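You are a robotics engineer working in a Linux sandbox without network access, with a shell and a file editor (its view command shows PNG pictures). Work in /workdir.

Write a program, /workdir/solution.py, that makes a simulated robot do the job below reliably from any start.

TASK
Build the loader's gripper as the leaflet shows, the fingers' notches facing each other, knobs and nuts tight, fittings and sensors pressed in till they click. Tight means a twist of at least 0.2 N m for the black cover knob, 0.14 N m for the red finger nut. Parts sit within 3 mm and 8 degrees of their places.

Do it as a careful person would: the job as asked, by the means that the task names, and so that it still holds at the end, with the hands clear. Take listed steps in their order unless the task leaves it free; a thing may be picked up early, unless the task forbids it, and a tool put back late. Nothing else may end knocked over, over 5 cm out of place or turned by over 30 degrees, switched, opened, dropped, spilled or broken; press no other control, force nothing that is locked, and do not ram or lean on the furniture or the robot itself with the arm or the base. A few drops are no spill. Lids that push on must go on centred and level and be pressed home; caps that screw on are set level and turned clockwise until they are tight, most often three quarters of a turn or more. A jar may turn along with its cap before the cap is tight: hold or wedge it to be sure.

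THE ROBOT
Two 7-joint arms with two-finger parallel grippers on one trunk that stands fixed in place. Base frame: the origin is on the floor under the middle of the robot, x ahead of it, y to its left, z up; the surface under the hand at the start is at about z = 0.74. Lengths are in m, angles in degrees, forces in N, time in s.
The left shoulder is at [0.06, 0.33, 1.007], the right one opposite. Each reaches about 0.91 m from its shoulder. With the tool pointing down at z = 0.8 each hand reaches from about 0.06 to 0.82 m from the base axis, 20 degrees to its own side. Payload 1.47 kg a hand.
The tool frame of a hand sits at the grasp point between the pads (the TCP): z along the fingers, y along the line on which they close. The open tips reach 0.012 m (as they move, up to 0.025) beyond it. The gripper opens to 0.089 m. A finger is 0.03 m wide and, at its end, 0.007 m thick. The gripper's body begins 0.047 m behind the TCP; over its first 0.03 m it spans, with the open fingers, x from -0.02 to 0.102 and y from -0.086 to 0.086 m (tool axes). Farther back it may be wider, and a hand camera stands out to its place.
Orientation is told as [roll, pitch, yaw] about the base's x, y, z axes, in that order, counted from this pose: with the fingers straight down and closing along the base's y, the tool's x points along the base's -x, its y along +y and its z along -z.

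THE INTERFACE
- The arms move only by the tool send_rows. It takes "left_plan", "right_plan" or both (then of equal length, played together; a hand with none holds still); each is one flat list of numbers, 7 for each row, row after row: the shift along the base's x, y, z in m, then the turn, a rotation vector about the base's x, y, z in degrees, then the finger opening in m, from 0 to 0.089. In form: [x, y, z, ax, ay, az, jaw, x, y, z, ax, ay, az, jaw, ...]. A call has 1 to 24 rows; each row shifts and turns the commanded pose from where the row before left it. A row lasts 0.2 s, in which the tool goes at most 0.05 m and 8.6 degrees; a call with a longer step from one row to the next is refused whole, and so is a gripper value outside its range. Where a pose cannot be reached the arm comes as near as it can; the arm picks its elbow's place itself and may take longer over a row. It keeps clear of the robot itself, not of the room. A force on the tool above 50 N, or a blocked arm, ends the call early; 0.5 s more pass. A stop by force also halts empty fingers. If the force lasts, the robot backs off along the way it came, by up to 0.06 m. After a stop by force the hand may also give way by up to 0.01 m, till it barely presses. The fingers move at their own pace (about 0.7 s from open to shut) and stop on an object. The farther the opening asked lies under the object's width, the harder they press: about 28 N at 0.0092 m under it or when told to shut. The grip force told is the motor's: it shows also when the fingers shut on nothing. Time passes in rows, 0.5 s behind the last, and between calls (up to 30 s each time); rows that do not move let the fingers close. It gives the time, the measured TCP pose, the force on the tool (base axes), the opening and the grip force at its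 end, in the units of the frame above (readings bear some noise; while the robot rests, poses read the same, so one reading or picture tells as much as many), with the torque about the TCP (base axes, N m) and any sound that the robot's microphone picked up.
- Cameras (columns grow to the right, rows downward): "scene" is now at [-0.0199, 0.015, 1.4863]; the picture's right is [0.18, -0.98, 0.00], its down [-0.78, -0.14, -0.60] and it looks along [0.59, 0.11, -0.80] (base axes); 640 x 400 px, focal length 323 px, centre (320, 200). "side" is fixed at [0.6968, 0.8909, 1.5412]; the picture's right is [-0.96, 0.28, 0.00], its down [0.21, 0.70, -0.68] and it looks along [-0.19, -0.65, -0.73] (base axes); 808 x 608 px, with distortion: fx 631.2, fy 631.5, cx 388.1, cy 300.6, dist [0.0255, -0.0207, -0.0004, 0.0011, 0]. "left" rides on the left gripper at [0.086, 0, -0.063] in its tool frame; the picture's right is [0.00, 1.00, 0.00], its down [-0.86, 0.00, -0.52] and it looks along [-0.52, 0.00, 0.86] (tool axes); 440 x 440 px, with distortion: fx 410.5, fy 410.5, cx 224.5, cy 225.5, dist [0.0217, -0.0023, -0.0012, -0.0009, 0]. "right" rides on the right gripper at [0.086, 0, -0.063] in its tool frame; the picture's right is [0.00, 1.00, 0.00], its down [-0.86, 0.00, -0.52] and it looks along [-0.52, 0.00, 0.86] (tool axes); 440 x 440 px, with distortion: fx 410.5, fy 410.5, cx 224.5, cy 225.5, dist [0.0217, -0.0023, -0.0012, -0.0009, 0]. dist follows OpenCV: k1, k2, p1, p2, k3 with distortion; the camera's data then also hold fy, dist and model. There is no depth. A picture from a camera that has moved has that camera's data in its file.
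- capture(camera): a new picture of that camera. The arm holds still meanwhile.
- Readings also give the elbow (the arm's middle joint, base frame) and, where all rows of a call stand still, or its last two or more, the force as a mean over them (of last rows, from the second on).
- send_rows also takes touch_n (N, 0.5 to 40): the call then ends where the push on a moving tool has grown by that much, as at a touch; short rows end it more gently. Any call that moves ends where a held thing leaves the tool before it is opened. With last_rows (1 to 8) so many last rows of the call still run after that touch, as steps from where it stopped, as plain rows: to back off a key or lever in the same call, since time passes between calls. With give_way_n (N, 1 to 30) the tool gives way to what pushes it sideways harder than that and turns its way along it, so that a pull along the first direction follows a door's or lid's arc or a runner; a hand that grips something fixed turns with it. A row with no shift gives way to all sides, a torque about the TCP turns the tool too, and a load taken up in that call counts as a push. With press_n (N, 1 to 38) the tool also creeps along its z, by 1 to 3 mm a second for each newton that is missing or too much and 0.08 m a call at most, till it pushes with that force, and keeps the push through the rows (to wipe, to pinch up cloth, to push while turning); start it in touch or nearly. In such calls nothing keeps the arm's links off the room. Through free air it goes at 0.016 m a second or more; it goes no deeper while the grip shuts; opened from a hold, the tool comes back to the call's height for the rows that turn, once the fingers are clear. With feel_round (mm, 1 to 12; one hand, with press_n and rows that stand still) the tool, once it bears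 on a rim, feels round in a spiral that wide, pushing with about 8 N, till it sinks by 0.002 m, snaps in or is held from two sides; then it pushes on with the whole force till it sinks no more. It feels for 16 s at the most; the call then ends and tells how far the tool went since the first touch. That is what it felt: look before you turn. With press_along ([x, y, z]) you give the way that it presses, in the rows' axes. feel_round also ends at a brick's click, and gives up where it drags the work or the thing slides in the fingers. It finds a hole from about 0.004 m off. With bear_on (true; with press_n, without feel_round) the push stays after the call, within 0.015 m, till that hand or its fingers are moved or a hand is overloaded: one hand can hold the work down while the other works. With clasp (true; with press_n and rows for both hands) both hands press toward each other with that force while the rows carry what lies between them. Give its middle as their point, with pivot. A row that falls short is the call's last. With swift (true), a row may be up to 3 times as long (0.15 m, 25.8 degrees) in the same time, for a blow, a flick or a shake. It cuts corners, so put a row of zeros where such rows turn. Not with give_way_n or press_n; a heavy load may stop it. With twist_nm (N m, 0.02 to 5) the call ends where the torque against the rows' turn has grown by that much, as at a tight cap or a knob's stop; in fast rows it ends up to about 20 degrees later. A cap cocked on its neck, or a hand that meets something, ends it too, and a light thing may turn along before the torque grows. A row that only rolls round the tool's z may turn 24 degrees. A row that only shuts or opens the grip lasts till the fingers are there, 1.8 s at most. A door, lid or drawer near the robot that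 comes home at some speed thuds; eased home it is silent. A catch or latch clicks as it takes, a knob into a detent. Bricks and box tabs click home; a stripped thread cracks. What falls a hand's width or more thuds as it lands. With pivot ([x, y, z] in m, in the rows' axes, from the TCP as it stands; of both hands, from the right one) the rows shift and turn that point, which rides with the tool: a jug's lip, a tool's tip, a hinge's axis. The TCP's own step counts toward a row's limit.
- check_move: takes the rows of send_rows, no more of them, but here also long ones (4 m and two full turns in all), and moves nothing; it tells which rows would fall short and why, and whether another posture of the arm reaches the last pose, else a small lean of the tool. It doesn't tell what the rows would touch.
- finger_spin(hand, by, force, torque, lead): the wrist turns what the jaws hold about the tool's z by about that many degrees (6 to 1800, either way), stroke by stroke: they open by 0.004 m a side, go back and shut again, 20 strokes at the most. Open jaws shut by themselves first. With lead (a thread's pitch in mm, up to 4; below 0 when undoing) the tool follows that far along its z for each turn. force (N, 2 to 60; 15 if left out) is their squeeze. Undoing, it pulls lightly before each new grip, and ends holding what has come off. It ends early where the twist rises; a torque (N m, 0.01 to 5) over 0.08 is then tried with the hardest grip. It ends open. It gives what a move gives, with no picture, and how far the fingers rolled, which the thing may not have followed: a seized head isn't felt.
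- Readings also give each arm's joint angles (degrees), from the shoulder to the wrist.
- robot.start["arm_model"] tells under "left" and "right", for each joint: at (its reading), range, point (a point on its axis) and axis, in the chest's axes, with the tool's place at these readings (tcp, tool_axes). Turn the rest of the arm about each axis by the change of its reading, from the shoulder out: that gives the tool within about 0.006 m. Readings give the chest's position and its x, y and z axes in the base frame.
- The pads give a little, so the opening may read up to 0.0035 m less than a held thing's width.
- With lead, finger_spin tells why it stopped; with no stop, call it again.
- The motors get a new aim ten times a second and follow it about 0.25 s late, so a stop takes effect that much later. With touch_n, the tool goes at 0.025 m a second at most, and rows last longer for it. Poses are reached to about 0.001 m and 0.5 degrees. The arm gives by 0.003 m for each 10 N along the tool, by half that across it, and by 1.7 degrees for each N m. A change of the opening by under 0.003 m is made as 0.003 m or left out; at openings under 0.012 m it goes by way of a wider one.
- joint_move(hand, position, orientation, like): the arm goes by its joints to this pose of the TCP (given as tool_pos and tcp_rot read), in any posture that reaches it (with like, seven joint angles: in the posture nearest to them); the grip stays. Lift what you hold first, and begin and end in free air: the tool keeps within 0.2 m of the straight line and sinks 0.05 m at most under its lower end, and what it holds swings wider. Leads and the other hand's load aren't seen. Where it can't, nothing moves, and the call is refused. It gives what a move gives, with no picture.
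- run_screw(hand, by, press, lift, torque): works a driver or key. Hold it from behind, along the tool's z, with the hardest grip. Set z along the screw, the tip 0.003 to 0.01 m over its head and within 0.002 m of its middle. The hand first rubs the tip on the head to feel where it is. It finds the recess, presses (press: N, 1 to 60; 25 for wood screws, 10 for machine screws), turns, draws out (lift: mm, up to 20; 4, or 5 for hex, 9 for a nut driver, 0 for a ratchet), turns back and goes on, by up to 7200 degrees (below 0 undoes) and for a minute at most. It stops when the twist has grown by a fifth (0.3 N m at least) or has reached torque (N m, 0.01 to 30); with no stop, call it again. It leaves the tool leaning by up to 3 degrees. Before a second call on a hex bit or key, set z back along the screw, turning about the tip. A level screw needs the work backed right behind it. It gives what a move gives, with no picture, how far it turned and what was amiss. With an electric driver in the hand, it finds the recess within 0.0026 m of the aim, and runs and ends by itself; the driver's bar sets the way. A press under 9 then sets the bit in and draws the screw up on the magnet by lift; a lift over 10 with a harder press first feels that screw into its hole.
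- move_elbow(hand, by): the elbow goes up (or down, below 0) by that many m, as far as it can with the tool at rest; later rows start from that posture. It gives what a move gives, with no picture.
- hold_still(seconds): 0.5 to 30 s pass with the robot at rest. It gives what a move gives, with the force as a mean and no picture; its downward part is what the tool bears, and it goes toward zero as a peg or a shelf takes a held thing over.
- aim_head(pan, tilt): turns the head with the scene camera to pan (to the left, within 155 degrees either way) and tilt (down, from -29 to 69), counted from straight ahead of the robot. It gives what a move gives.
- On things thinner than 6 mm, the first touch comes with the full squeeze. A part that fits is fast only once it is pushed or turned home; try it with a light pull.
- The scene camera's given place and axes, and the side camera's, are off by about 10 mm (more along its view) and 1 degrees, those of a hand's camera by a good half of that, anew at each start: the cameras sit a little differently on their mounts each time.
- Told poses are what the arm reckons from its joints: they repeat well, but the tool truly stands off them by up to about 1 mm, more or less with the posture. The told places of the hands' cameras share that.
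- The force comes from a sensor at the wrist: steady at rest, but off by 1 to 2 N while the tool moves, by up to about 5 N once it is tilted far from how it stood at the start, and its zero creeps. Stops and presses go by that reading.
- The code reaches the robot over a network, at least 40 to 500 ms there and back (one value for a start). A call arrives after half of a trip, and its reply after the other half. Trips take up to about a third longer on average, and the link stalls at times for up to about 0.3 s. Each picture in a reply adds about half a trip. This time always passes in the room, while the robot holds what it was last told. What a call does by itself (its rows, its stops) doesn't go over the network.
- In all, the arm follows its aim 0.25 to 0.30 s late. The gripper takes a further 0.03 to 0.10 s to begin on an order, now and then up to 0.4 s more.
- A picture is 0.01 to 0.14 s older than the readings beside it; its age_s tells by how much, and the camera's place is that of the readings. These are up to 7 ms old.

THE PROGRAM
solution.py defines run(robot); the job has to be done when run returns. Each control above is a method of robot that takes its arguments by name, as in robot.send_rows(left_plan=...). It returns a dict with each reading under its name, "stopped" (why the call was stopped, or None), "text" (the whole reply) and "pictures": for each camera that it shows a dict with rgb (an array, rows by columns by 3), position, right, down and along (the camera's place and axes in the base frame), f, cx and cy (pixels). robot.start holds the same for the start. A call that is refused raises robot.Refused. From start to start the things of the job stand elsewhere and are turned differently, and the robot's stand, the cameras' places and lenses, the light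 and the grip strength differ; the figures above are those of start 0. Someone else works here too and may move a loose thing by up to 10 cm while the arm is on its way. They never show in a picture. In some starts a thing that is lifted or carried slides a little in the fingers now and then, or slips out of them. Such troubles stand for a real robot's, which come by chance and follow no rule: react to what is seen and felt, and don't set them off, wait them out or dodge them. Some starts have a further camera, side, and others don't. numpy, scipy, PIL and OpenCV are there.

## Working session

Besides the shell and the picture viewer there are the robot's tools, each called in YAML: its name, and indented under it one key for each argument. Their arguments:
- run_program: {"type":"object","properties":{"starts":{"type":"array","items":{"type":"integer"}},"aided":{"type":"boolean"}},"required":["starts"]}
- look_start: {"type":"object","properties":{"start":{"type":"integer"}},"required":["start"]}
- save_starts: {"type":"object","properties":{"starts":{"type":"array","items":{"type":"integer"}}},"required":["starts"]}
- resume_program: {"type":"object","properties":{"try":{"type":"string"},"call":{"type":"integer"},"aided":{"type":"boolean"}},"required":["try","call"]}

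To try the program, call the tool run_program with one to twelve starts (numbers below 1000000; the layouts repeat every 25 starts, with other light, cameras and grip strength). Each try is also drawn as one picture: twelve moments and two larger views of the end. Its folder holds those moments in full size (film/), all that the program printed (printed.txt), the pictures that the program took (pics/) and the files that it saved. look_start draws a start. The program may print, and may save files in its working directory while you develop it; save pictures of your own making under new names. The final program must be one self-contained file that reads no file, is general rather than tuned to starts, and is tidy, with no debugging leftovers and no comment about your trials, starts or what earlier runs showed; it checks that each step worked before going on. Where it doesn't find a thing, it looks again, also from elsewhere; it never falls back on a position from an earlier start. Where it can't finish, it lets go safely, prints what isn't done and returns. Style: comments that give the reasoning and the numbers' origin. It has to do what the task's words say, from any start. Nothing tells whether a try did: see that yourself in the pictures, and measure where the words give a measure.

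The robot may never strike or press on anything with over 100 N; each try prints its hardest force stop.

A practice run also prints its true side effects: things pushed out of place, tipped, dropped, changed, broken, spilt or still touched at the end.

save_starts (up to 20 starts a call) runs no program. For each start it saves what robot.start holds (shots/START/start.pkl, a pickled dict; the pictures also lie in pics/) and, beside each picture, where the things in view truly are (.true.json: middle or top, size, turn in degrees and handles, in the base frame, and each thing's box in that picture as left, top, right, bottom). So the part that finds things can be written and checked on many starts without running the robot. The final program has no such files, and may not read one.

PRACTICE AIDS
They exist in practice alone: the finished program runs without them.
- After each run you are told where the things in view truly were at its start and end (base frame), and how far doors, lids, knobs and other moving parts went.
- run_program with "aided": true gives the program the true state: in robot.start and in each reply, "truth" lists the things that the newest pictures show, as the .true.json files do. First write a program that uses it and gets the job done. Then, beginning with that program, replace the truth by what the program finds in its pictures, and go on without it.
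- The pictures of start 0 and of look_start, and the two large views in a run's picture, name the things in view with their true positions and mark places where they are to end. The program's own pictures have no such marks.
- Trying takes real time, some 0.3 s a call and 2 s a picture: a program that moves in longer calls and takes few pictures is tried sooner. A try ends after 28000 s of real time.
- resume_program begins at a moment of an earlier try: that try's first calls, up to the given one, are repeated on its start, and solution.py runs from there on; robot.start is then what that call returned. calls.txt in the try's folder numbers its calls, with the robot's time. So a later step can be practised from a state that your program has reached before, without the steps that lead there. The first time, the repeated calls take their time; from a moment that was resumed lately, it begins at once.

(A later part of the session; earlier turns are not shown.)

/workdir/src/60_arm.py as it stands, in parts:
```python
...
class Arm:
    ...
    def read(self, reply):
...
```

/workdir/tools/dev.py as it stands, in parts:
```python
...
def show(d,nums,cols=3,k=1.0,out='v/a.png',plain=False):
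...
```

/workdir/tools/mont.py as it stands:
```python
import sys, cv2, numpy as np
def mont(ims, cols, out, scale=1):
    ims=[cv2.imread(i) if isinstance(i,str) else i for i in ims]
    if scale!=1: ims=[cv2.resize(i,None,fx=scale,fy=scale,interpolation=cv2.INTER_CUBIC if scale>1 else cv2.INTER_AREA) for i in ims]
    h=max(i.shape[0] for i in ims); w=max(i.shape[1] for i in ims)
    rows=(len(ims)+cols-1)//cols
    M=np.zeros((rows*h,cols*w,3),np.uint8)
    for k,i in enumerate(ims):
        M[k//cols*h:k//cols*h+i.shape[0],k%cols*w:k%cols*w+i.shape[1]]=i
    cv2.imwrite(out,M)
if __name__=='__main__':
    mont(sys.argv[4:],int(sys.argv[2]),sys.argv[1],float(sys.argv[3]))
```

```bash
cd /workdir && for s in 116 118 119; do echo == $s; grep -E "STEP|HUNT|relocate|TROUBLE|SLIP|INJECT|strays|VIA" runs/027_start$s/log.txt | cut -c1-220 | tail -32; done; cat /tmp/t4.py; cat tools/hunt_test.py; cat exp/drop.py
```

```text
== 116
STEP 0 pinion at #41 call 40 real 172
STEP 1 left rack at #65 call 64 real 204
STEP 2 right rack at #91 call 90 real 232
INJECT rack 20 34 [586.5666  83.7921 843.4147]
TROUBLE the rack slipped out of the fingers 
SLIP rack [0.5583 0.0604 0.8638] [0.4365 0.1046 0.74  ]
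  HUNT rack 0.14 merit 0.6272 [619.982  118.9421 809.0945] from [586.3745  84.0651 843.1506] tipped 5.651 [118, 122, 124] [0.6637 0.5531 0.6967]
  HUNT rack 0.025 merit 0.8166 [620.7025 116.6934 803.3391] from [619.982  118.9421 809.0945] tipped 0.8141 [134, 136, 140] [0.8926 0.7652 0.8565]
TROUBLE no way was found to free the rack 
  HUNT rack 0.025 merit 0.7992 [620.6727 116.4817 803.9297] from [620.7025 116.6934 803.3391] tipped 0.05946 [147, 149, 151] [0.8666 0.7317 0.838 ]
TROUBLE no way was found to free the rack 
  HUNT rack 0.025 merit 0.8008 [620.6938 116.5098 803.8373] from [620.6727 116.4817 803.9297] tipped 0.1394 [167, 169, 171] [0.862  0.7286 0.8514]
TROUBLE no way was found to free the rack 
  HUNT rack 0.025 merit 0.7924 [620.6471 116.4888 803.8368] from [620.6938 116.5098 803.8373] tipped 0.04935 [175, 177, 179] [0.8652 0.7086 0.8428]
TROUBLE no way was found to free the rack 
  HUNT rack 0.025 merit 0.8102 [620.6566 116.4656 803.9076] from [620.6471 116.4888 803.8368] tipped 0.05559 [195, 197, 199] [0.8779 0.7492 0.848 ]
TROUBLE no way was found to free the rack 
  HUNT rack 0.025 merit 0.8085 [620.6885 116.4585 803.9209] from [620.6566 116.4656 803.9076] tipped 0.1363 [203, 205, 207] [0.8645 0.7538 0.8476]
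TROUBLE no way was found to free the rack 
  HUNT rack 0.025 merit 0.8065 [620.6837 116.4526 803.9115] from [620.6885 116.4585 803.9209] tipped 0.1021 [211, 213, 215] [0.8701 0.7415 0.8467]
TROUBLE no way was found to free the rack 
== 118
TROUBLE the pinion slipped out of the fingers 
SLIP pinion [ 0.4148 -0.0699  0.8413] [ 0.4146 -0.0698  0.74  ]
  HUNT pinion 0.14 merit 0.8137 [412.0178 -72.3679 753.6184] from [414.2827 -69.3313 816.1481] tipped 1.047 [66, 70, 73] [0.8433 0.8323 0.842 ]
  HUNT pinion 0.025 merit 0.6741 [412.1622 -71.3717 754.7736] from [412.0178 -72.3679 753.6184] tipped 0.3209 [82, 84, 86] [0.75   0.6659 0.6772]
STEP 1 left rack at #116 call 115 real 297
STEP 2 right rack at #146 call 145 real 332
INJECT rack 25 32 [567.9616 -18.0703 843.6462]
TROUBLE the rack slipped out of the fingers 
SLIP rack [ 0.5808 -0.0526  0.8641] [0.3319 0.0869 0.74  ]
  HUNT rack 0.14 merit 0.4212 [ 664.8136 -147.2251  825.9347] from [567.9616 -18.1703 843.6462] tipped 141.7 [176, 180, 183] [0.5234 0.2609 0.5651]
strays [[ 0.8785  0.4388  0.75  ]
TROUBLE no rack is to be seen lying on the mat 
  HUNT rack 0.14 merit 0.4602 [693.2609 318.843  783.4002] from [839.831  453.0102 777.5112] tipped 24.17 [231, 234, 239] [0.     0.     0.8436]
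strays [[ 0.879   0.4369  0.75  ]
TROUBLE no rack is to be seen lying on the mat 
  HUNT rack 0.14 merit 0.4581 [704.7308 293.3609 780.3643] from [839.6515 433.4805 777.5112] tipped 13.33 [287, 291, 297] [0.7305 0.1187 0.5315]
strays [[ 0.8712  0.4455  0.75  ]
TROUBLE no rack is to be seen lying on the mat 
  HUNT rack 0.14 merit 0.3742 [ 843.4052 -269.4062  974.3044] from [ 790.0694 -227.4287  777.5112] tipped 33.05 [346, 349, 351] [0.4309 0.     0.    ]
strays [[ 0.8784  0.4395  0.75  ]
TROUBLE no rack is to be seen lying on the mat 
  HUNT rack 0.14 merit 0.6705 [ 675.9521 -114.5947  803.2003] from [ 802.2879 -236.9007  777.5112] tipped 116.7 [402, 406, 412] [0.9624 0.     0.6248]
  HUNT rack 0.025 merit 0.436 [622.7851 -95.1174 762.7456] from [ 675.9521 -114.5947  803.2003] tipped 172.4 [417, 419, 421] [0.4366 0.4999 0.4259]
  HUNT rack 0.14 merit 0.4111 [ 816.3735 -200.7208  809.6171] from [ 675.9521 -114.5947  803.2003] tipped 82.69 [424, 427, 429] [0.2868 0.5907 0.3748]
strays [[ 0.879   0.4367  0.75  ]
TROUBLE no rack is to be seen lying on the mat 
  HUNT rack 0.14 merit 0.3419 [814.1712 -95.2608 865.2138] from [ 795.0493 -217.8347  777.5112] tipped 21.79 [476, 479, 481] [0.6533 0.2391 0.188 ]
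strays [[ 0.8788  0.439   0.75  ]
TROUBLE no rack is to be seen lying on the mat 
  HUNT rack 0.14 merit 0.5083 [605.718  -32.7955 802.9322] from [471.2752 -31.0099 777.5112] tipped 66.66 [581, 585, 588] [0.6056 0.1845 0.7735]
strays [[ 0.879   0.4371  0.75  ]
TROUBLE no rack is to be seen lying on the mat 
== 119
  HUNT riser 0.025 merit 0.7025 [623.8406  -0.1146 823.5682] from [623.5818   0.1555 823.5276] tipped 30.02 [479, 481, 483] [0.6977 0.7629 0.7217]
  relocate right  4.008 17.65 10 [ 0.6238 -0.0001  0.8236] [0.45   0.     0.7487] 14.69
  HUNT riser 0.025 merit 0.7491 [452.0222   0.534  745.8848] from [450.1688  -0.207  748.5248] tipped 0.3615 [521, 524, 526] [0.7147 0.7911 0.7988]
STEP 7 right riser at #562 call 561 real 999
INJECT riser 20 38 [ 689.1002 -279.0793  775.9397]
TROUBLE the riser slipped out of the fingers 
SLIP riser [ 0.6889 -0.2787  0.7966] [ 0.6901 -0.5118  0.74  ]
  HUNT riser 0.14 merit 0.8127 [ 688.2341 -278.6218  762.6073] from [ 688.6988 -279.479   775.7397] tipped 0.3865 [586, 589, 591] [0.9179 0.7924 0.8181]
  HUNT riser 0.025 merit 0.7764 [ 687.7544 -278.864   762.0749] from [ 688.2341 -278.6218  762.6073] tipped 0.458 [594, 596, 598] [0.8935 0.8225 0.7025]
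  relocate right  0.6122 0.4417 0 [ 0.6878 -0.2789  0.7621] [0.45   0.     0.7459] 0.1209
  HUNT riser 0.025 merit 0.7176 [451.3193  -0.1888 746.3007] from [450.682   -0.3811 745.8709] tipped 0.3922 [632, 635, 637] [0.5821 0.8071 0.7941]
STEP 8 left notched finger at #674 call 673 real 1157
STEP 9 right notched finger at #702 call 701 real 1195
STEP 10 left nut at #770 call 769 real 1272
INJECT nut 18 34 [671.1847 -84.066  833.871 ]
TROUBLE the nut slipped out of the fingers 
SLIP nut [ 0.6721 -0.0838  0.8552] [ 0.7094 -0.1975  0.74  ]
  HUNT nut 0.14 merit 0.6633 [815.2908 -50.2712 753.418 ] from [670.9834 -83.8284 833.671 ] tipped 129.4 [805, 808, 810] [0.6989 0.6905 0.6636]
  HUNT nut 0.025 merit 0.6719 [814.9541 -48.8292 752.7474] from [815.2908 -50.2712 753.418 ] tipped 127.9 [815, 819, 824] [0.7294 0.6902 0.6714]
TROUBLE no way was found to free the nut 
  HUNT nut 0.025 merit 0.6458 [814.971  -48.7841 751.7976] from [814.9541 -48.8292 752.7474] tipped 126.9 [831, 835, 840] [0.7357 0.5898 0.6914]
TROUBLE no way was found to free the nut 
  HUNT nut 0.025 merit 0.6442 [814.9157 -48.9133 752.3348] from [814.971  -48.7841 751.7976] tipped 126.3 [856, 860, 865] [0.7408 0.5858 0.6863]
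TROUBLE no way was found to free the nut 
  HUNT nut 0.025 merit 0.6398 [815.0465 -48.9293 752.4963] from [814.9157 -48.9133 752.3348] tipped 126.4 [872, 876, 881] [0.7429 0.5938 0.6638]
TROUBLE no way was found to free the nut 
  HUNT nut 0.025 merit 0.6418 [815.1516 -48.8737 751.9452] from [815.0465 -48.9293 752.4963] tipped 126.5 [897, 901, 906] [0.7347 0.5961 0.6739]
TROUBLE no way was found to free the nut 
  HUNT nut 0.025 merit 0.6684 [815.1166 -48.8397 752.4666] from [815.1516 -48.8737 751.9452] tipped 127.8 [913, 917, 922] [0.7029 0.7021 0.6705]
TROUBLE no way was found to free the nut 
  HUNT nut 0.025 merit 0.6728 [814.8822 -48.6555 752.0818] from [815.1166 -48.8397 752.4666] tipped 128 [929, 933, 938] [0.7393 0.6534 0.7031]
TROUBLE no way was found to free the nut 
exec(open('/workdir/tools/hunt_test.py').read().replace("if __name__=='__main__'","if 0"))
for d in sys.argv[1:]:
    _,arms,steps=setup(d+'/state0.z')
    for sc,views,last,reach in cases(d):
        if reach>0.1: continue
        f=Hunt(sc,last.kind,views).find(last,reach); k=f.kind
        if f.merit<0.52: print(d[-7:],views[0].number,k.name,'low',round(f.merit,2)); continue
        if k.tipped_by(f.pose[2,:3])<7 and f.middle[2]<apply(k.settled(f.pose,sc.level),k.middle)[2]+.0025: continue
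        sc.things.append(f); sc.lost=f; t0=time.time()
        p=plan_righting(sc,arms,f) or plan_shove(sc,arms,f)
        print(d[-7:],views[0].number,k.name,round(f.merit,2),((f.middle-sc.body.pose[:3,3])*1000).round(),'tip',round(k.tipped_by(f.pose[2,:3])),'w',p.grasp.width if p else None,re.sub(r'final=\S+ | tool=.*\] ',' ',describe(p,f)),round(time.time()-t0,1),flush=True)
exec(open('/workdir/tools/plan_test.py').read())
import re
def log(*a): pass
def cases(d):
    vs=None; steps=[(int(m.group(1)),int(m.group(2))) for m in re.finditer(r'^STEP (\d+) .* at #(\d+)',open(d+'/log.txt').read(),re.M)]
    if not os.path.exists(d+'/hunts.pkl'): return
    vs={v.number:v for v in run_views(d)}
    for H in hunts(d):
        n=H['views'][0][0]; i=max(s for s,c in steps if c<=n)
        sc,st=load_state(f'{d}/state{i}.z')
        sc.things=[sc.body]+[Thing(KINDS[k],T,fixed=f) for k,T,f in H['things'][1:]]
        views=[]
        for n,P in H['views']: vs[n].pose=P; views.append(vs[n])
        yield sc,views,Thing(KINDS[H['kind']],H['last']),H['reach']
def crop(v,t,size=150,k=None):
    p=v.project(t.middle); r=t.kind.radius*v.focal[0]/np.linalg.norm(t.middle-v.eye)*1.35; k=size/(2*r)
    M=np.array([[k,0,size/2-k*p[0]],[0,k,size/2-k*p[1]]]); im=cv2.warpAffine(v.rgb[:,:,::-1].copy(),M,(size,size),flags=cv2.INTER_CUBIC)
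    for u in visible_edges(v,t.shape,t.pose)[2]: cv2.circle(im,tuple(np.round((M@(*u,1))*8).astype(int)),4,(255,0,255),-1,cv2.LINE_AA,3)
    return im
if __name__=='__main__' and len(sys.argv)>1:
    out=[]
    for d in sys.argv[2:]:
        for sc,views,last,reach in cases(d):
            t0=time.time(); f=Hunt(sc,last.kind,views).find(last,reach)
            sup=np.array([support_of(v,f.shape,f.pose,sc.solids())[0] for v in views])
            out.append(dict(d=d,n=views[0].number,kind=last.kind.name,reach=reach,merit=f.merit,pose=f.pose,middle=f.middle,sup=sup,tipped=f.kind.tipped_by(f.pose[2,:3]),t=time.time()-t0,im=np.hstack([crop(v,f) for v in views])))
    pickle.dump(out,open(sys.argv[1],'wb'))

# ---- dev only: drops parts on purpose, to practise the rescue
_DROP = dict(rng=None, done=set(), p=0.45)
_follow, _mount = Arm.follow_postures, Job.mount
def _mount2(self, step):
    _DROP['step'] = step.name
    if _DROP['rng'] is None: _DROP['rng'] = np.random.default_rng(int(self.robot.start['pictures']['scene']['rgb'].sum()))
    return _mount(self, step)
def _follow2(self, path, postures):
    rng = _DROP['rng']
    if self.load and _DROP['step'] not in _DROP['done']:
        _DROP['done'].add(_DROP['step'])
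        if rng.random() < _DROP['p']:
            k = int(rng.integers(1, len(path)))
            _follow(self, path[:k + 1], postures[:k + 1])
            load, self.load, jaw = self.load, None, self.jaw
            log("INJECT", load.kind.name, k, len(path), apply(self.tool @ load.local, load.kind.middle) * 1000)
            self.set_jaw(self.width + 0.005)
            self.load = load
            self.set_jaw(jaw)
            return _follow(self, path[k:], postures[k:])
    return _follow(self, path, postures)
Arm.follow_postures, Job.mount = _follow2, _mount2
```

```bash
cd /workdir && cat src/25_parts.py; cat tools/plan_test.py; cat tools/dev.py
```

```text
# --------------------------------------------------------------------------
# The kit. Sizes (mm) were measured in close-ups of the hand cameras; as edges
# are bevelled, they are the sizes at which the edges show.
# --------------------------------------------------------------------------

def toothed(count, root, tip, root_half, tip_half):
    """Outline of a gear or star; a tooth's half-widths are shares of the pitch."""
    angles = np.add.outer(np.arange(count), [-root_half, -tip_half, tip_half, root_half]) * 360 / count
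    return polar(np.tile([root, tip, tip, root], count), angles.ravel())


def spins(step):
    return [pose(axes=turn((0, 0, angle))) for angle in np.arange(0, 360, step)]


def with_flips(turns, thickness):
    """Adds the same turns for a flat part lying on its other face."""
    return turns + [T @ pose((0, 0, thickness * MM), turn((180, 0, 0))) for T in turns]


class Rest:
    """A way to lie on a level surface: how the part is tipped, and after what yaw it looks the same."""

    def __init__(self, tip=(0, 0, 0), period=360, lift=0.0):
        self.axes, self.period, self.lift = turn(tip), period, lift * MM


class Grip:
    """Where the pads go: the middle of the gripped faces, the bearings of the closing line in the part's
    xy plane (None for its z), the width, and how far the tips reach past the middle, at best and at least."""

    def __init__(self, middle, bearings, width, depth=5, least=0):
        self.middle, self.width = np.array(middle) * MM, width * MM
        self.lines = UP[None] if bearings is None else level_ways(bearings)
        self.depth, self.least = depth * MM, least * MM


class Kind:
    """`alike` lists the poses, relative to a place, that all count as sitting in that place.
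    The part is mounted with `grip`; its `spare_grips` only serve to free it from a tight spot."""

    def __init__(self, name, shape, rests, grip=None, alike=(np.eye(4),), spare_grips=()):
        self.name, self.shape, self.rests, self.alike = name, shape, rests, alike
        self.grip, self.spare_grips = grip, spare_grips
        low, high = shape.bounds()
        self.middle, self.radius = (low + high) / 2, np.linalg.norm(high - low) / 2
        self.grain = float(np.clip(self.radius / 55, 0.7 * MM, 2 * MM))
        self.skin, self.colours = shape.skin(self.grain)
        self.main_colour = COLOURS[np.bincount(self.colours).argmax()]
        self.tumbled_shape = shape.with_all_edges()

    def lying(self, rest, x, y, level, yaw):
        """The pose of the part at rest on that level, its middle over (x, y)."""
        middle = rest.axes @ self.middle
        foot = (self.skin @ rest.axes[2]).min() - 0.1 * MM
        return flat_pose(x, y, level + rest.lift, yaw) @ pose((-middle[0], -middle[1], -foot), rest.axes)

    def tipped_by(self, ups):
        """For directions in the part's frame that point up: by how much it is tipped from its usual rest."""
        usual = np.array([alike[:3, :3] @ self.rests[0].axes[2] for alike in self.alike])
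        return np.degrees(np.arccos(np.clip(ups @ usual.T, -1, 1).max(-1)))

    def settled(self, T, level):
        """The pose in its usual rest on that level that is nearest to T."""
        rest = self.rests[-1]
        axes = max(((T @ alike)[:3, :3] @ rest.axes.T for alike in self.alike), key=lambda axes: axes[2, 2])
        return self.lying(rest, *apply(T, self.middle)[:2], level, yaw_of(axes))


def body_shape():
    """Origin on the table under the pin; the manifold lies toward -x."""
    shape = Shape(2.5).paint("grey").prism(rect(-71.6, 41.6, -134.6, 134.6), 0, 7.6)
    for x, y in itertools.product((-62, 32), (-125, 125)):
        shape.cylinder(5.1, 7, 9.7, at=(x, y))
    shape.prism(rect(-66.85, -29, -99.9, 99.9), 7, 30, "").prism(rect(-29.8, 29.8, -114.7, 114.7), 7, 47.7)
    shape.line((-66.85, -99.9, 30), (-66.85, 99.9, 30))
    shape.prism(rect(-23.66, 23.66, -70.14, 70.14), 36.2, 47.71, "tb", hole=True)
    shape.step = 1.0
    for side in (-1, 1):
        shape.line((-66.85, side * 99.9, 30), (-30, side * 99.9, 30))
        shape.cylinder(5.07, 18, 30.01, hole=True, at=(-50, side * 26))
        shape.cylinder(6.3, 18, 30.01, hole=True, at=(-50, side * 80))
        shape.cylinder(3.92, 47, 62, "s", at=(0, side * 98)).cylinder(2.96, 62, 63.2, at=(0, side * 98))
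    return shape.cylinder(4.05, 36, 57, "s").cylinder(3.03, 57, 58.2)


def rack_shape():
    """Origin under the post; the toothed bar runs toward -x."""
    corners = np.array([(13.6, -22.67), (13.6, 22.67), (-87.7, 22.67), (-87.7, 12.35), (-13.6, 12.35), (-13.6, -22.67)])
    shape = Shape(1.2).prism(corners, 0, 11.3, "")
    for i, z in itertools.product((0, 1, 2, 4, 5), (0, 11.3)):  # the toothed side gives no straight edge
        shape.line((*corners[i], z), (*corners[(i + 1) % 6], z))
    shape.prism(rect(-10.66, 10.66, -11.1, 11.1), 11, 19.5).prism(square(13.52), 19, 44.5, "ts")
    return shape.cylinder(2.97, 44, 54, "s").cylinder(2.0, 54, 55)


def cover_shape():
    shape = Shape(2.0).prism(rect(-112.8, 112.8, -29.1, 29.1), 0, 6).cylinder(9, -1, 6.01, hole=True)
    for side in (-1, 1):
        shape.prism(rect(side * 37.6, side * 68.3, -11.75, 11.75), -1, 6.01, hole=True)
        shape.cylinder(4.4, -1, 6.01, hole=True, at=(side * 98, 0))
    return shape


def plug_shape(colour, radius):
    """The 12 mm plug of a sensor or fitting, with its chamfered end at the origin."""
    return Shape(0.8).paint(colour).cylinder(radius - 0.9, 0, 1.3, "b").cylinder(radius, 1.2, 12.3, "s")


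ON_SIDE = (0, 90, 0)
ALL_ROUND = range(0, 180, 15)
FINGER_OUTLINE = np.array([(13.7, 19.76), (-38.6, 19.76), (-38.6, 19), (-19.75, 0),
                           (-38.6, -19), (-38.6, -19.76), (13.7, -19.76)])

BODY = Kind("body", body_shape(), [Rest()])
HOLDER = Kind("wooden holder", Shape(2.5).paint("wood").prism(rect(-95, 95, -19, 19), 0, 18), [Rest(period=180)])
TRESTLE = Kind(
    "trestle",
    Shape(2.0).paint("wood").prism(rect(-84, -72, -24, 24), 0, 14).prism(rect(72, 84, -24, 24), 0, 14)
    .prism(rect(-72, 72, -8, 8), 0, 4),
    [Rest(period=180)])
PINION = Kind(
    "pinion",
    Shape(0.8).paint("brass").prism(toothed(14, 9, 11.6, 0.36, 0.13), 0, 11.2, "")
    .cylinder(8.44, 11, 27.7, "ts").cylinder(4.4, -1, 27.71, hole=True),
    [Rest(period=0)], Grip((0, 0, 21), ALL_ROUND, 17, 7, 0), spins(15), [Grip((0, 0, 14), None, 27.7)])
RACK = Kind(
    "rack", rack_shape(), [Rest()], Grip((0, 0, 34), (0, 90), 14, 11, 2),
    spare_grips=[Grip((0, 0, 5.6), (90,), 45.3), Grip((0, -6, 5.6), (0,), 27.2),  # its foot, and its bar
                 Grip((-35, 17, 5.6), (90,), 11.5), Grip((-35, 17, 5.6), None, 11.3)])
COVER = Kind(
    "cover", cover_shape(), [Rest(period=180, lift=14), Rest(period=180)],  # on its trestle, or flat
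    Grip((0, 0, 3), (90,), 58.5, 5, 0), with_flips(spins(180), 6),
    [Grip((x, 0, 3), (90,), 58.5) for x in (-40, 40, -75, 75)] + [Grip((0, y, 3), None, 6) for y in (-20, 20)])
KNOB = Kind(
    "knob",
    Shape(0.8).paint("dark").cylinder(10, 0, 5, "").prism(toothed(8, 12.1, 15, 0.38, 0.125), 4.5, 15.6)
    .cylinder(4.22, -1, 15.61, hole=True),
    [Rest(period=45)], Grip((0, 0, 10), np.arange(22.5, 180, 45), 28.5, 5.5, -1), spins(15),
    [Grip((0, 0, 7.8), None, 15.6)])
RISER = Kind(
    "riser", Shape(0.8).paint("blue").prism(square(25.8), 0, 11.9, "tbs").prism(square(15.45), -1, 11.91, hole=True),
    [Rest(period=90)], Grip((0, 0, 6), (0, 90), 26, 4, -2.5), with_flips(spins(90), 11.9), [Grip((0, 0, 6), None, 12)])
FINGER = Kind(
    "notched finger", Shape(1.0).prism(FINGER_OUTLINE, 0, 14, "tb").prism(square(15.07), -1, 14.01, hole=True),
    [Rest()], Grip((-6, 0, 7), (90,), 40, 4.5, -2), with_flips(spins(360), 14),
    [Grip((-6, y, 7), None, 14) for y in (-12, 12)] + [Grip((-12.5, 0, 7), (0,), 52.3)])
NUT = Kind(
    "nut",
    Shape(0.8).paint("red").cylinder(9.2, 0, 4.5, "").cylinder(11.75, 4, 15.8, "ts")
    .cylinder(3.6, -1, 15.81, hole=True),
    [Rest(period=0)], Grip((0, 0, 10), ALL_ROUND, 24, 5.5, -1), spins(15), [Grip((0, 0, 7.9), None, 15.8)])
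SENSOR = Kind(
    "sensor",
    plug_shape("grey", 5.97).cylinder(5.53, 35, 42.3, "ts").paint("orange").cylinder(8.49, 12.15, 36, "tbs"),
    [Rest(ON_SIDE)], Grip((0, 0, 28), ALL_ROUND, 17, 7, 3), spins(10), [Grip((0, 0, 21.2), None, 42.3)])
FITTING = Kind(
    "fitting",
    plug_shape("brass", 4.72).prism(polar(9.4, np.arange(30, 360, 60)), 12.2, 24.75, "tbs")
    .paint("blue").cylinder(6.8, 24.7, 30.85, "ts"),
    [Rest(ON_SIDE)], Grip((0, 0, 22), ALL_ROUND, 18.8, 6.5, 3), spins(10), [Grip((0, 0, 15.4), None, 30.9)])
WOODEN_KINDS = (HOLDER, TRESTLE)
LOOSE_KINDS = (PINION, RACK, COVER, KNOB, RISER, FINGER, NUT, SENSOR, FITTING)
exec(open('/workdir/tools/dev.py').read())
class FakeArm:
    def __init__(s,hand,kin):
        s.hand=hand; s.kinematics=Kinematics.__new__(Kinematics); vars(s.kinematics).update(kin)
def setup(f):
    sc,st=load_state(f); arms=[FakeArm(h,a['kin']) for h,a in zip(HANDS,st['arms'])]
    steps=leaflet_steps()
    for t in sc.things[1:]:
        if t.step>=0: steps[t.step].thing=t
    return sc,arms,steps
def describe(plan,thing):
    if not plan.arm: return 'NONE'
    tool=thing.pose@plan.grasp.taking
    return f"{plan.arm.hand} final={plan.final} shove={plan.shoves} cost={plan.cost:.1f} tilt={tilt_of(tool):.0f} yaw={yaw_of(tool):.0f} open={plan.grasp.opening*1000:.0f} tool={(tool[:3,3]*1000).round()} goal={(apply(plan.goal,thing.kind.middle)*1000).round()} tipped={thing.kind.tipped_by(plan.goal[2,:3]):.0f} endtilt={tilt_of(plan.goal@plan.grasp.local):.0f}"
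def hunts(d):
    out=[]; f=open(d+'/hunts.pkl','rb')
    while True:
        try: out.append(pickle.load(f))
        except EOFError: return out
def hmap(h,c,r=0.15,k=2,level=0.74):
    i,j=cells_of(np.array(c)); n=int(r/CELL)
    im=np.clip((h[max(i-n,0):i+n,max(j-n,0):j+n]-level)*2500,0,255).astype(np.uint8)[::-1,::-1]
    return cv2.resize(cv2.applyColorMap(im,cv2.COLORMAP_JET),None,fx=k,fy=k,interpolation=cv2.INTER_NEAREST)
import glob, json, sys, os, pickle, time
for _f in sorted(glob.glob('/workdir/src/*.py')): exec(compile(''.join('\n' if l.rstrip().endswith('#FINAL') else l for l in open(_f)),_f,'exec'),globals())
sys.path.insert(0,'/workdir/tools')
from mont import mont
np.set_printoptions(precision=3,suppress=True,linewidth=200)
def loadpic(p):
    d=json.load(open(p[:-4]+'.json')); d['rgb']=cv2.imread(p)[:,:,::-1].copy(); return d
def draw(view,items,k=2,crop=None):
    im=cv2.resize(view.rgb[:,:,::-1],None,fx=k,fy=k,interpolation=cv2.INTER_CUBIC); al=[]
    for shape,T,*o in items:
        px=visible_edges(view,shape,T,*o)[2]; al.append(px)
        for u in px: cv2.circle(im,tuple(np.round(((u+.5)*k-.5)*8).astype(int)),6,(255,0,255),-1,cv2.LINE_AA,3)
    if crop:
        c=((np.concatenate(al).min(0)+np.concatenate(al).max(0))/2*k).astype(int)
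        im=cv2.getRectSubPix(im,(crop,crop),(float(c[0]),float(c[1])))
    return im
def measure(views,make,dims,T,free=(0,1,5),fixed=(),mount=None,reaches=(8,6,4,3,2,1.5,1.5,1.5),intr=False,others=(),quiet=False):
    """joint fit of dims, pose and (optionally) the mount"""
    names=[k for k in dims if k not in fixed]; dims=dict(dims); counts=[]; oc=Shape.count
    def build(d,rec):
        it=iter(counts)
        if rec: counts.clear()
        def cnt(self,l):
            if rec: counts.append(oc(self,l)); return counts[-1]
            return next(it)
        Shape.count=cnt; s=make(type('D',(),d)); Shape.count=oc; return s
    for reach in reaches:
        s0=build(dims,1); ds=[build({**dims,k:dims[k]+.01},0) for k in names]; Js=[];rs=[];ws=[]
        for v in views:
            if mount is not None: v.pose=v.told@mount
            seen,P,px,n=visible_edges(v,s0,T,others); off,w=find_edges(v,px,n,reach); eye=apply(inverse(T),v.eye); cols=[]
            for s in ds: cols.append(v.project(apply(T,s.edges(eye)[0][seen])))
            for i in free: cols.append(v.project(apply(nudged(T,np.eye(6)[i]*.01),P)))
            if mount is not None:
                for i in range(6): cols.append(v.project(apply(T,P),nudged(v.pose,np.eye(6)[i]*.01)))
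                if intr: cols.append(px+(px-v.centre)*1e-4)
            Js.append(np.array([((c-px)*n).sum(1)*100 for c in cols]).T); rs.append(off); ws.append(w)
        J=np.concatenate(Js);r=np.concatenate(rs);w0=np.concatenate(ws); x=np.zeros(J.shape[1])
        for it in range(8):
            w=w0/(1+((r-J@x)/(reach*.3))**2); x=np.linalg.solve(J.T@(J*w[:,None])+.3*np.eye(len(x)),J.T@(w*r))
        for k,d in zip(names,x): dims[k]+=d
        six=np.zeros(6); six[list(free)]=x[len(names):len(names)+len(free)]; T=nudged(T,six)
        if mount is not None:
            mount=nudged(mount,x[len(names)+len(free):][:6])
            if intr:
                for v in views: v.focal=v.focal*(1+x[-1]*.01)
    if not quiet:
        print({k:round(float(v),2) for k,v in dims.items()}); print('pose',T[:3,3]*1000,round(yaw_of(T),2),'rms',np.sqrt((w*(r-J@x)**2).sum()/w.sum()).round(2))
        if mount is not None: print('mount',mount[:3,3]*1000,turn_vector(mount[:3,:3]),views[0].focal)
    return dims,T,mount,build(dims,1)
def fingers_open(v):
    m=np.zeros((440,440),np.uint8); cv2.fillPoly(m,[np.array([[0,295],[45,295],[75,380],[60,440],[0,440]]),np.array([[440,295],[400,295],[368,380],[385,440],[440,440]])],1); v.blocked=m>0; return v
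def run_views(d):
    out=[]; f=open(d+'/views.pkl','rb'); recs=[]
    while True:
        try: recs.append(pickle.load(f))
        except EOFError: break
    files=sorted([p for p in glob.glob(d+'/pics/*.png') if ('_left' in p or '_right' in p) and '/000_' not in p],key=lambda p:int(os.path.basename(p).split('_')[0]))
    for r,p in zip(recs,files[len(files)-len(recs):] if len(files)>len(recs) else files):
        v=View(loadpic(p),r['mount'],r['tool'],r['width']); v.rec=r; v.file=p; v.number=r['n']; out.append(v)
    return out
PAL=dict(mat=(0,90,0),grey=(128,128,128),light=(255,255,255),dark=(60,0,60),wood=(60,110,150),red=(0,0,255),orange=(0,128,255),brass=(0,255,255),blue=(255,80,0))
def labels(m):
    im=np.zeros(m['mat'].shape+(3,),np.uint8)
    for k,c in PAL.items(): im[m[k]]=c
    return im
def load_state(f):
    st=pickle.loads(__import__('zlib').decompress(open(f,'rb').read())); kinds={k.name:k for k in globals().values() if isinstance(k,Kind)}
    sc=Scene(st['things'][0][1]); sc.relief=st['relief']/1000
    for name,T,merit,fixed,i in st['things'][1:]:
        t=Thing(kinds[name],T,merit); t.fixed=fixed; t.step=i; sc.things.append(t)
    return sc,st
NAMES={'brass pinion':'pinion','slotted cover':'cover','rack slide':'rack','blue riser block':'riser','notched finger':'notched finger','black cover knob':'knob','red finger nut':'nut','brass air fitting':'fitting','orange jaw sensor':'sensor'}
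KINDS={k.name:k for k in list(globals().values()) if isinstance(k,Kind)}
def run_fits(d):
    f=open(d+'/fits.pkl','rb'); out={}
    while True:
        try: n,k,T=pickle.load(f); out.setdefault(n,[]).append((KINDS[k],T))
        except EOFError: return out
def show(d,nums,cols=3,k=1.0,out='v/a.png',plain=False):
    vs={v.number:v for v in run_views(d) if v.number in nums}; F=run_fits(d); ims=[]
    for n in nums:
        fs=[] if plain else F.get(n,[])
        im=draw(vs[n],[(a.shape,T,[(b.shape,U) for b,U in fs if b is not a]) for a,T in fs],k) if fs else cv2.resize(vs[n].rgb[:,:,::-1],None,fx=k,fy=k,interpolation=cv2.INTER_CUBIC)
        cv2.putText(im,str(n),(4,16),0,.6,(0,255,255),1); ims.append(im)
    while len(ims)%cols: ims.append(ims[0]*0)
    cv2.imwrite(out,np.vstack([np.hstack(ims[i:i+cols]) for i in range(0,len(ims),cols)]))
```

```bash
cd /workdir && cat > /tmp/s1.py <<'E'
exec(open('/workdir/tools/dev.py').read())
show('runs/027_start116',[118,122,124],plain=True,out='v/a.png')
show('runs/027_start118',[176,180,183],plain=True,out='v/b.png')
show('runs/027_start119',[815,819,824],plain=True,out='v/c.png')
cv2.imwrite('v/a.png',np.vstack([cv2.imread('v/%s.png'%k) for k in 'abc']))
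E
python3 /tmp/s1.py && ls runs/027_start116 runs/027_start116/film
```

```text
runs/027_start116:
calls.txt
film
film.png
fits.pkl
hunts.pkl
log.txt
pics
printed.txt
solution.py
state0.z
state1.z
state2.z
views.pkl

runs/027_start116/film:
00_0s.png
01_17s.png
02_63s.png
03_94s.png
04_113s.png
05_134s.png
06_168s.png
07_199s.png
08_243s.png
09_289s.png
10_382s.png
11_440s.png
```

```bash
cd /workdir && cat src/50_scene.py
```

```text
# --------------------------------------------------------------------------
# What is where, and what room there is for the hand
# --------------------------------------------------------------------------

TABLE = 0.74  # the level that the task gives; the calibration refines it
MAP_CORNER, MAP_SIZE, CELL = np.array([0.1, -0.9]), (720, 1200), 1.5 * MM
COARSE = 3  # cells of the map to one cell of the relief
RELIEF_LEVELS = np.array([0, 10, 20, 30, 45, 60, 80, 100, 125, 150, 180, 210, 240, 270]) * MM
TALLEST = 0.29  # the leaflet, an A3 sheet that leans back


def box_points(box, step):
    """Points on the faces of a box."""
    spans = [np.linspace(a, b, int(abs(b - a) / step) + 2) for a, b in np.transpose(box)]
    grid = np.stack(np.meshgrid(*spans, indexing="ij"), -1)
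    faces = np.ones(grid.shape[:3], bool)
    faces[1:-1, 1:-1, 1:-1] = False
    return grid[faces]


@functools.cache
def hand_points(narrow, wide):
    """Tool-frame points on the fingers as they move between two openings, and on the rest of the hand.

    The boxes (mm) enclose the hand as pictures of it show it.
    """
    fingers = [box_points(box, 3.5 * MM) for width in {narrow, wide} for box in finger_boxes(width)]
    tip, knuckle = tip_reach(narrow) / MM, wide / MM / 2 + 50
    boxes = [((-16, -knuckle, tip - 95), (16, knuckle, tip - 58)),
             ((-24, -52, -75), (24, 52, -44)), ((-38, -52, -155), (38, 52, -72)),  # the gripper's body
             ((-57, -18, -120), (-33, 18, -80)),  # its plug
             ((30, -15, -100), (110, 15, -55)),  # the camera on its bracket
             ((-50, -50, -290), (50, 50, -160))]  # the wrist
    return np.concatenate(fingers), np.concatenate([box_points(np.array(box) * MM, 14 * MM) for box in boxes])


def cells_of(points):
    index = ((points[..., :2] - MAP_CORNER) / CELL).astype(int)
    return np.clip(index[..., 0], 0, MAP_SIZE[0] - 1), np.clip(index[..., 1], 0, MAP_SIZE[1] - 1)


class Heights:
    """A height map, widened by three margins: for fingertips, for the hand, and for travel."""

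    def __init__(self, heights, floor):
        self.exact = cv2.morphologyEx(heights, cv2.MORPH_CLOSE, np.ones((3, 3), np.uint8))  # fills gaps in the skins
        self.tight, self.loose, wide = (cv2.dilate(self.exact, disc(n)) for n in (1, 6, 12))
        self.wide = np.maximum(wide, np.float32(floor))

    @staticmethod
    def gaps(heights, poses, points):
        """For each pose, how far the points stay above the map."""
        poses, gaps = np.asarray(poses, np.float32), [np.zeros(0)]
        for first in range(0, len(poses), 500):
            placed = apply_each(poses[first:first + 500], points.astype(np.float32))
            gaps.append((placed[..., 2] - heights[cells_of(placed)]).min(1))
        return np.concatenate(gaps)

    def safe_levels(self, path, points):
        """Heights along a path of tool poses that keep the points 12 mm over everything."""
        moves = np.linalg.norm(np.diff(path[:, :2, 3], axis=0), axis=1)
        swings = 0.1 * np.linalg.norm(np.diff(path[:, :3, 0], axis=0), axis=1)  # of the camera, 0.1 m out
        run = np.cumsum(np.r_[0, moves + swings])
        # The ends may lie close beside something tall, which the arm then need not rise over.
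        at_ends = np.minimum(run, run[-1] - run) < 0.03
        gaps = self.gaps(self.wide, path, points)
        gaps[at_ends] = np.maximum(gaps[at_ends], self.gaps(self.tight, path[at_ends], points) - 0.05)
        needed = path[:, 2, 3] + 0.012 - gaps
        needed[[0, -1]] = np.maximum(needed, path[:, 2, 3])[[0, -1]]
        # One rise and one descent; the arm cuts corners, so neither is steeper than 45 degrees.
        levels = np.minimum(np.maximum.accumulate(needed), np.maximum.accumulate(needed[::-1])[::-1])
        return (levels - np.abs(run[:, None] - run)).max(1)

    def crowding(self, tools, narrow, wide):
        """0 where the hand has room, 1 where the fingers come near something, infinite where it collides."""
        fingers, rest = hand_points(narrow, wide)
        fits = (self.gaps(self.tight, tools, fingers) > 0.5 * MM) & (self.gaps(self.loose, tools, rest) > 4 * MM)
        return np.where(fits, self.gaps(self.loose, tools, fingers) < 0, np.inf)

    def room(self, level):
        """A map of the distance to the nearest thing that stands on the mat."""
        return cv2.distanceTransform((self.tight < level + MM).astype(np.uint8), cv2.DIST_L2, 5) * CELL


class Thing:
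    def __init__(self, kind, pose, merit=1.0, fixed=False, tumbled=False):
        self.kind, self.pose, self.merit = kind, pose, merit
        self.fixed = fixed  # part of the bench or of the assembly
        self.tumbled = tumbled  # not in its usual rest on the mat
        self.shape = kind.tumbled_shape if tumbled else kind.shape

    @property
    def middle(self):
        return apply(self.pose, self.kind.middle)

    @property
    def round(self):
        """Whether it looks the same in any yaw."""
        return self.kind.rests[0].period == 0 and abs(self.pose[2, 2]) > 0.99

    def same_as(self, other):
        return self.kind is other.kind and np.linalg.norm(other.middle - self.middle) < 0.8 * self.kind.radius

    def whole_in(self, view):
        return view.shows(view.project(apply(self.pose, self.kind.skin))).mean() > 0.9


class Scene:
    """Known things, and a relief of whatever else hides the mat."""

    def __init__(self, body):
        self.body = Thing(BODY, body, fixed=True)
        self.level = body[2, 3]
        self.things = [self.body]
        self.lost = None  # a part that is out of hand, as a Thing at the pose last known
        self.misses = []  # tool poses at which a grasp has failed
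        index = np.indices((MAP_SIZE[0] // COARSE, MAP_SIZE[1] // COARSE)).reshape(2, -1).T
        self.ground = MAP_CORNER + (index + 0.5) * CELL * COARSE
        self.relief = np.full(len(self.ground), TALLEST)

    def loose(self, kind=None):
        return [thing for thing in self.things if not thing.fixed and kind in (None, thing.kind)]

    def forget(self, thing):
        self.things = [other for other in self.things if other is not thing]
        self.lost = None if self.lost is thing else self.lost

    def ill_fame(self, tool):
        """An extra cost for a tool pose like one at which the fingers have failed."""
        return 8 * sum(np.less(apart(tool, miss), (0.01, 8)).all() for miss in self.misses)

    def solids(self, without=(), error=np.eye(4)):
        return [(thing.kind.shape, error @ thing.pose) for thing in self.things if thing.fixed and thing not in without]

    def heights(self, without=None):
        relief = self.relief.astype(np.float32).reshape(MAP_SIZE[0] // COARSE, -1)
        relief = cv2.medianBlur(relief, 3)  # scratches and grain are no obstacles
        ahead, aside = np.moveaxis(self.ground.reshape(*relief.shape, 2) - self.body.pose[:2, 3], -1, 0)
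        # Tall things stand in a row behind the body. What hides the mat elsewhere is a part
        # (55 mm at the most), or lies past the table's edge.
        relief[ahead < 0.11] = relief[ahead < 0.11].clip(0, 0.055)
        # The leaflet, straight behind the body, leans back by 0.14 m over its height of 0.28 m.
        foot = np.maximum.accumulate(np.where(relief == 0, ahead, -1), 0)
        slope = ndimage.maximum_filter1d(0.005 + 2.2 * (ahead - foot), 13, 1)
        behind = (ahead >= 0.11) & (np.abs(aside) < 0.35)
        relief[behind] = np.minimum(relief, np.maximum(slope, 0.03))[behind]
        heights = np.kron(relief, np.ones((COARSE, COARSE), np.float32)) + np.float32(self.level)
        for thing in self.things:
            if thing is not without:
                points = apply(thing.pose, thing.kind.skin)
                np.maximum.at(heights, cells_of(points), points[:, 2].astype(np.float32))
        # Someone may shift a loose part unseen, so travel stays over the tallest of them everywhere.
        tops = [apply(thing.pose, thing.kind.skin)[:, 2].max() for thing in self.loose()]
        floor = min(max(tops, default=self.level), self.level + 0.055)
        # A part that has not been found yet may lie on top of the assembly, which is 0.1 m high.
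        return Heights(heights, self.level + 0.13 if self.lost and self.lost not in self.things else floor)

    def carve(self, view):
        """The space between the camera and the mat, or a known thing, is free of anything else."""
        clear = view.masks["mat"].copy()
        for thing in self.things:
            clear |= silhouette(view, thing.kind, thing.pose, 5)
        for height in RELIEF_LEVELS[RELIEF_LEVELS < view.eye[2] - self.level - 0.1]:
            cells = np.flatnonzero(self.relief > height)
            pixels = view.project(np.c_[self.ground[cells], np.full(len(cells), self.level + height)])
            shown = view.shows(pixels)
            u, v = np.round(pixels[shown]).astype(int).T
            self.relief[cells[shown][clear[v, u]]] = height

    def backdrop(self, view, known=False):
        """The pixels of the leaflet and the floor. No part is over 60 mm wide, so that is
        whatever holds an 80 mm disc and is neither mat nor known."""
        radius = 0.04 * view.focal[0] / (view.eye[2] - self.level)
        core = cv2.distanceTransform((~(view.masks["mat"] | known)).astype(np.uint8), cv2.DIST_L2, 5) > radius
        return ndimage.distance_transform_edt(~core) < radius if core.any() else core

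    def detect(self, view, kinds):
        """The things of these kinds that lie on the mat in this view."""
        ignored = self.backdrop(view)
        for thing in self.things:
            if thing.fixed or thing.kind not in kinds:
                ignored |= silhouette(view, thing.kind, thing.pose, 2)
        found = []
        while kinds:  # another pass finds things that touch one of their own colour
            seen = []
            for kind in kinds:
                for score, rest, T in Finder(view, kind, self.level, ignored).candidates():
                    if score > 0.3:
                        slack = (5, 5, 0, 0, 0, 10 * (rest.period > 0))
                        T = fit(view, kind.shape, T, pose(apply(T, kind.middle)), slack, 3 * MM, self.solids())
                        seen.append(Thing(kind, T, score * support_of(view, kind.shape, T, self.solids())[0]))
                        log("      seen", kind.name, seen[-1].middle * 1000, yaw_of(T), score, seen[-1].merit)  #DEV
            kinds = set()
            for thing in sorted(seen, key=lambda thing: -thing.merit):
                own = silhouette(view, thing.kind, thing.pose, 0)
                if thing.merit > 0.2 and (own & ignored).sum() < 0.4 * own.sum():
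                    found.append(thing)
                    kinds.add(thing.kind)
                    ignored |= grown(own, 3)
        return found

    def refit(self, view, thing):
        """The support and pose of a loose thing that is known to within a few millimetres."""
        shape, others = thing.shape, self.solids([thing])
        T = fit(view, shape, thing.pose, pose(thing.middle), (3, 3, 0, 0, 0, 0 if thing.round else 4), 3 * MM, others)
        return support_of(view, shape, T, others)[0], T

    def notice(self, view, kinds=LOOSE_KINDS, newer=True):
        """Updates the things from a view that looks down; returns those taken over from it.

        A thing seen whole in a `newer` view replaces its old record; else the clearer sight wins.
        """
        found = self.detect(view, kinds)
        outlines = [(thing, silhouette(view, thing.kind, thing.pose, 2)) for thing in found]
        for thing in self.loose() if newer else ():
            if thing.whole_in(view) and not any(thing.same_as(other) for other in found):
                support, T = self.refit(view, thing)  # glare may bleach a part, but its edges stay
                if support > 0.6:
                    found.append(Thing(thing.kind, T, thing.merit))
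                    continue
            own = silhouette(view, thing.kind, thing.pose, 0) & ~view.blocked
            taken = np.any([view.masks["mat"]] + [mask for other, mask in outlines if not thing.same_as(other)], 0)
            if own.sum() > 100 and taken[own].mean() > 0.75:
                self.things.remove(thing)  # the mat or something else shows there now
        for thing in found:
            twins = [other for other in self.loose() if thing.same_as(other)]
            if newer and thing.whole_in(view) or all(thing.merit > other.merit for other in twins):
                self.things = [other for other in self.things if other not in twins] + [thing]
        return [thing for thing in found if thing in self.things]

    def reckoning_error(self, view, spot, held=()):
        """Where the view shows the body, against where it is known to be: the arm's error around a spot."""
        others = self.solids([self.body]) + list(held)
        seen = fit(view, BODY.shape, self.body.pose, pose(spot), (1, 1, 0.7, 0.15, 0.15, 0.2), 2.5 * MM, others)
        error = seen @ inverse(self.body.pose)  #DEV
        log("    error", (apply(error, spot) - spot) * 1000, turn_vector(error[:3, :3]), support_of(view, BODY.shape, seen, others))  #DEV
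        log_fit(view, BODY, seen)  #DEV
        return seen @ inverse(self.body.pose)

    def strays(self, view, kind):
        """Spots where the view shows enough of a kind's colour that no known thing accounts for."""
        stray = view.masks[kind.main_colour] & ~view.blocked
        for thing in self.things:
            stray &= ~silhouette(view, thing.kind, thing.pose, 4)
        _, _, stats, centres = cv2.connectedComponentsWithStats(stray.astype(np.uint8))
        areas = stats[1:, cv2.CC_STAT_AREA] * ((view.eye[2] - self.level) / view.focal[0] / kind.radius) ** 2
        return [view.on_level(centre, self.level + 0.01)[0] for centre in centres[1:][(areas > 0.3) & (areas < 3)]]


def body_sighting(view, T):
    """The support and pose of the body near T, in a view whose camera may be 30 mm off in any direction."""
    middle = pose(apply(T, BODY.middle))
    starts = [(*shift / MM, 0, 0, 0) for shift in slides(view, BODY.shape, T, 0.035, np.arange(-30, 31, 5) * MM)]
    return best_fit(view, BODY.shape, T, middle, (10, 10, 10, 2, 2, 2), 4 * MM, starts)


def find_body(view):
    """The support and pose of the likeliest body in a view that looks down; the camera may be uncalibrated."""
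    best = (0.0, None)
    for score, _, T in Finder(view, BODY, TABLE, np.zeros_like(view.blocked)).candidates():
        if score > 0.3:
            # Its outline is the same either way round; its edges tell the two apart.
            frame = pose(apply(T, BODY.middle))
            support, T = max((body_sighting(view, nudged(frame, (0, 0, 0, 0, 0, yaw)) @ inverse(frame) @ T)
                              for yaw in (0, 180)), key=lambda entry: entry[0])
            log("      body", T[:3, 3] * 1000, yaw_of(T), score, support)  #DEV
            best = max(best, (support * score ** 0.5, T), key=lambda entry: entry[0])
    return best


def calibrate(sightings, body):
    """The body's pose and each camera's mount that best explain the sightings.

    A sighting is (hand, told camera pose, pose of the body in the camera's frame).
    """
    corners = box_corners(BODY.shape.bounds())

    def unpack(x):
        return nudged(body, (*x[:3], 0, 0, x[3])), {hand: nudged(np.eye(4), x[4 + 6 * i:10 + 6 * i])
                                                  for i, hand in enumerate(HANDS)}

    def misfit(x):
        T, mounts = unpack(x)
        errors = [(apply(told @ mounts[hand] @ seen, corners) - apply(T, corners)).ravel() / MM
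                  for hand, told, seen in sightings]
        # Height is the weakest direction, so it leans on the table's given level.
        return np.concatenate(errors + [[5 * (T[2, 3] - TABLE) / MM], 0.02 * x[4:]])

    x = optimize.least_squares(misfit, np.zeros(16), loss="soft_l1").x
    log("calibration", x, "rms", misfit(x)[:-13].reshape(-1, 24).std(1))  #DEV
    return unpack(x)
```

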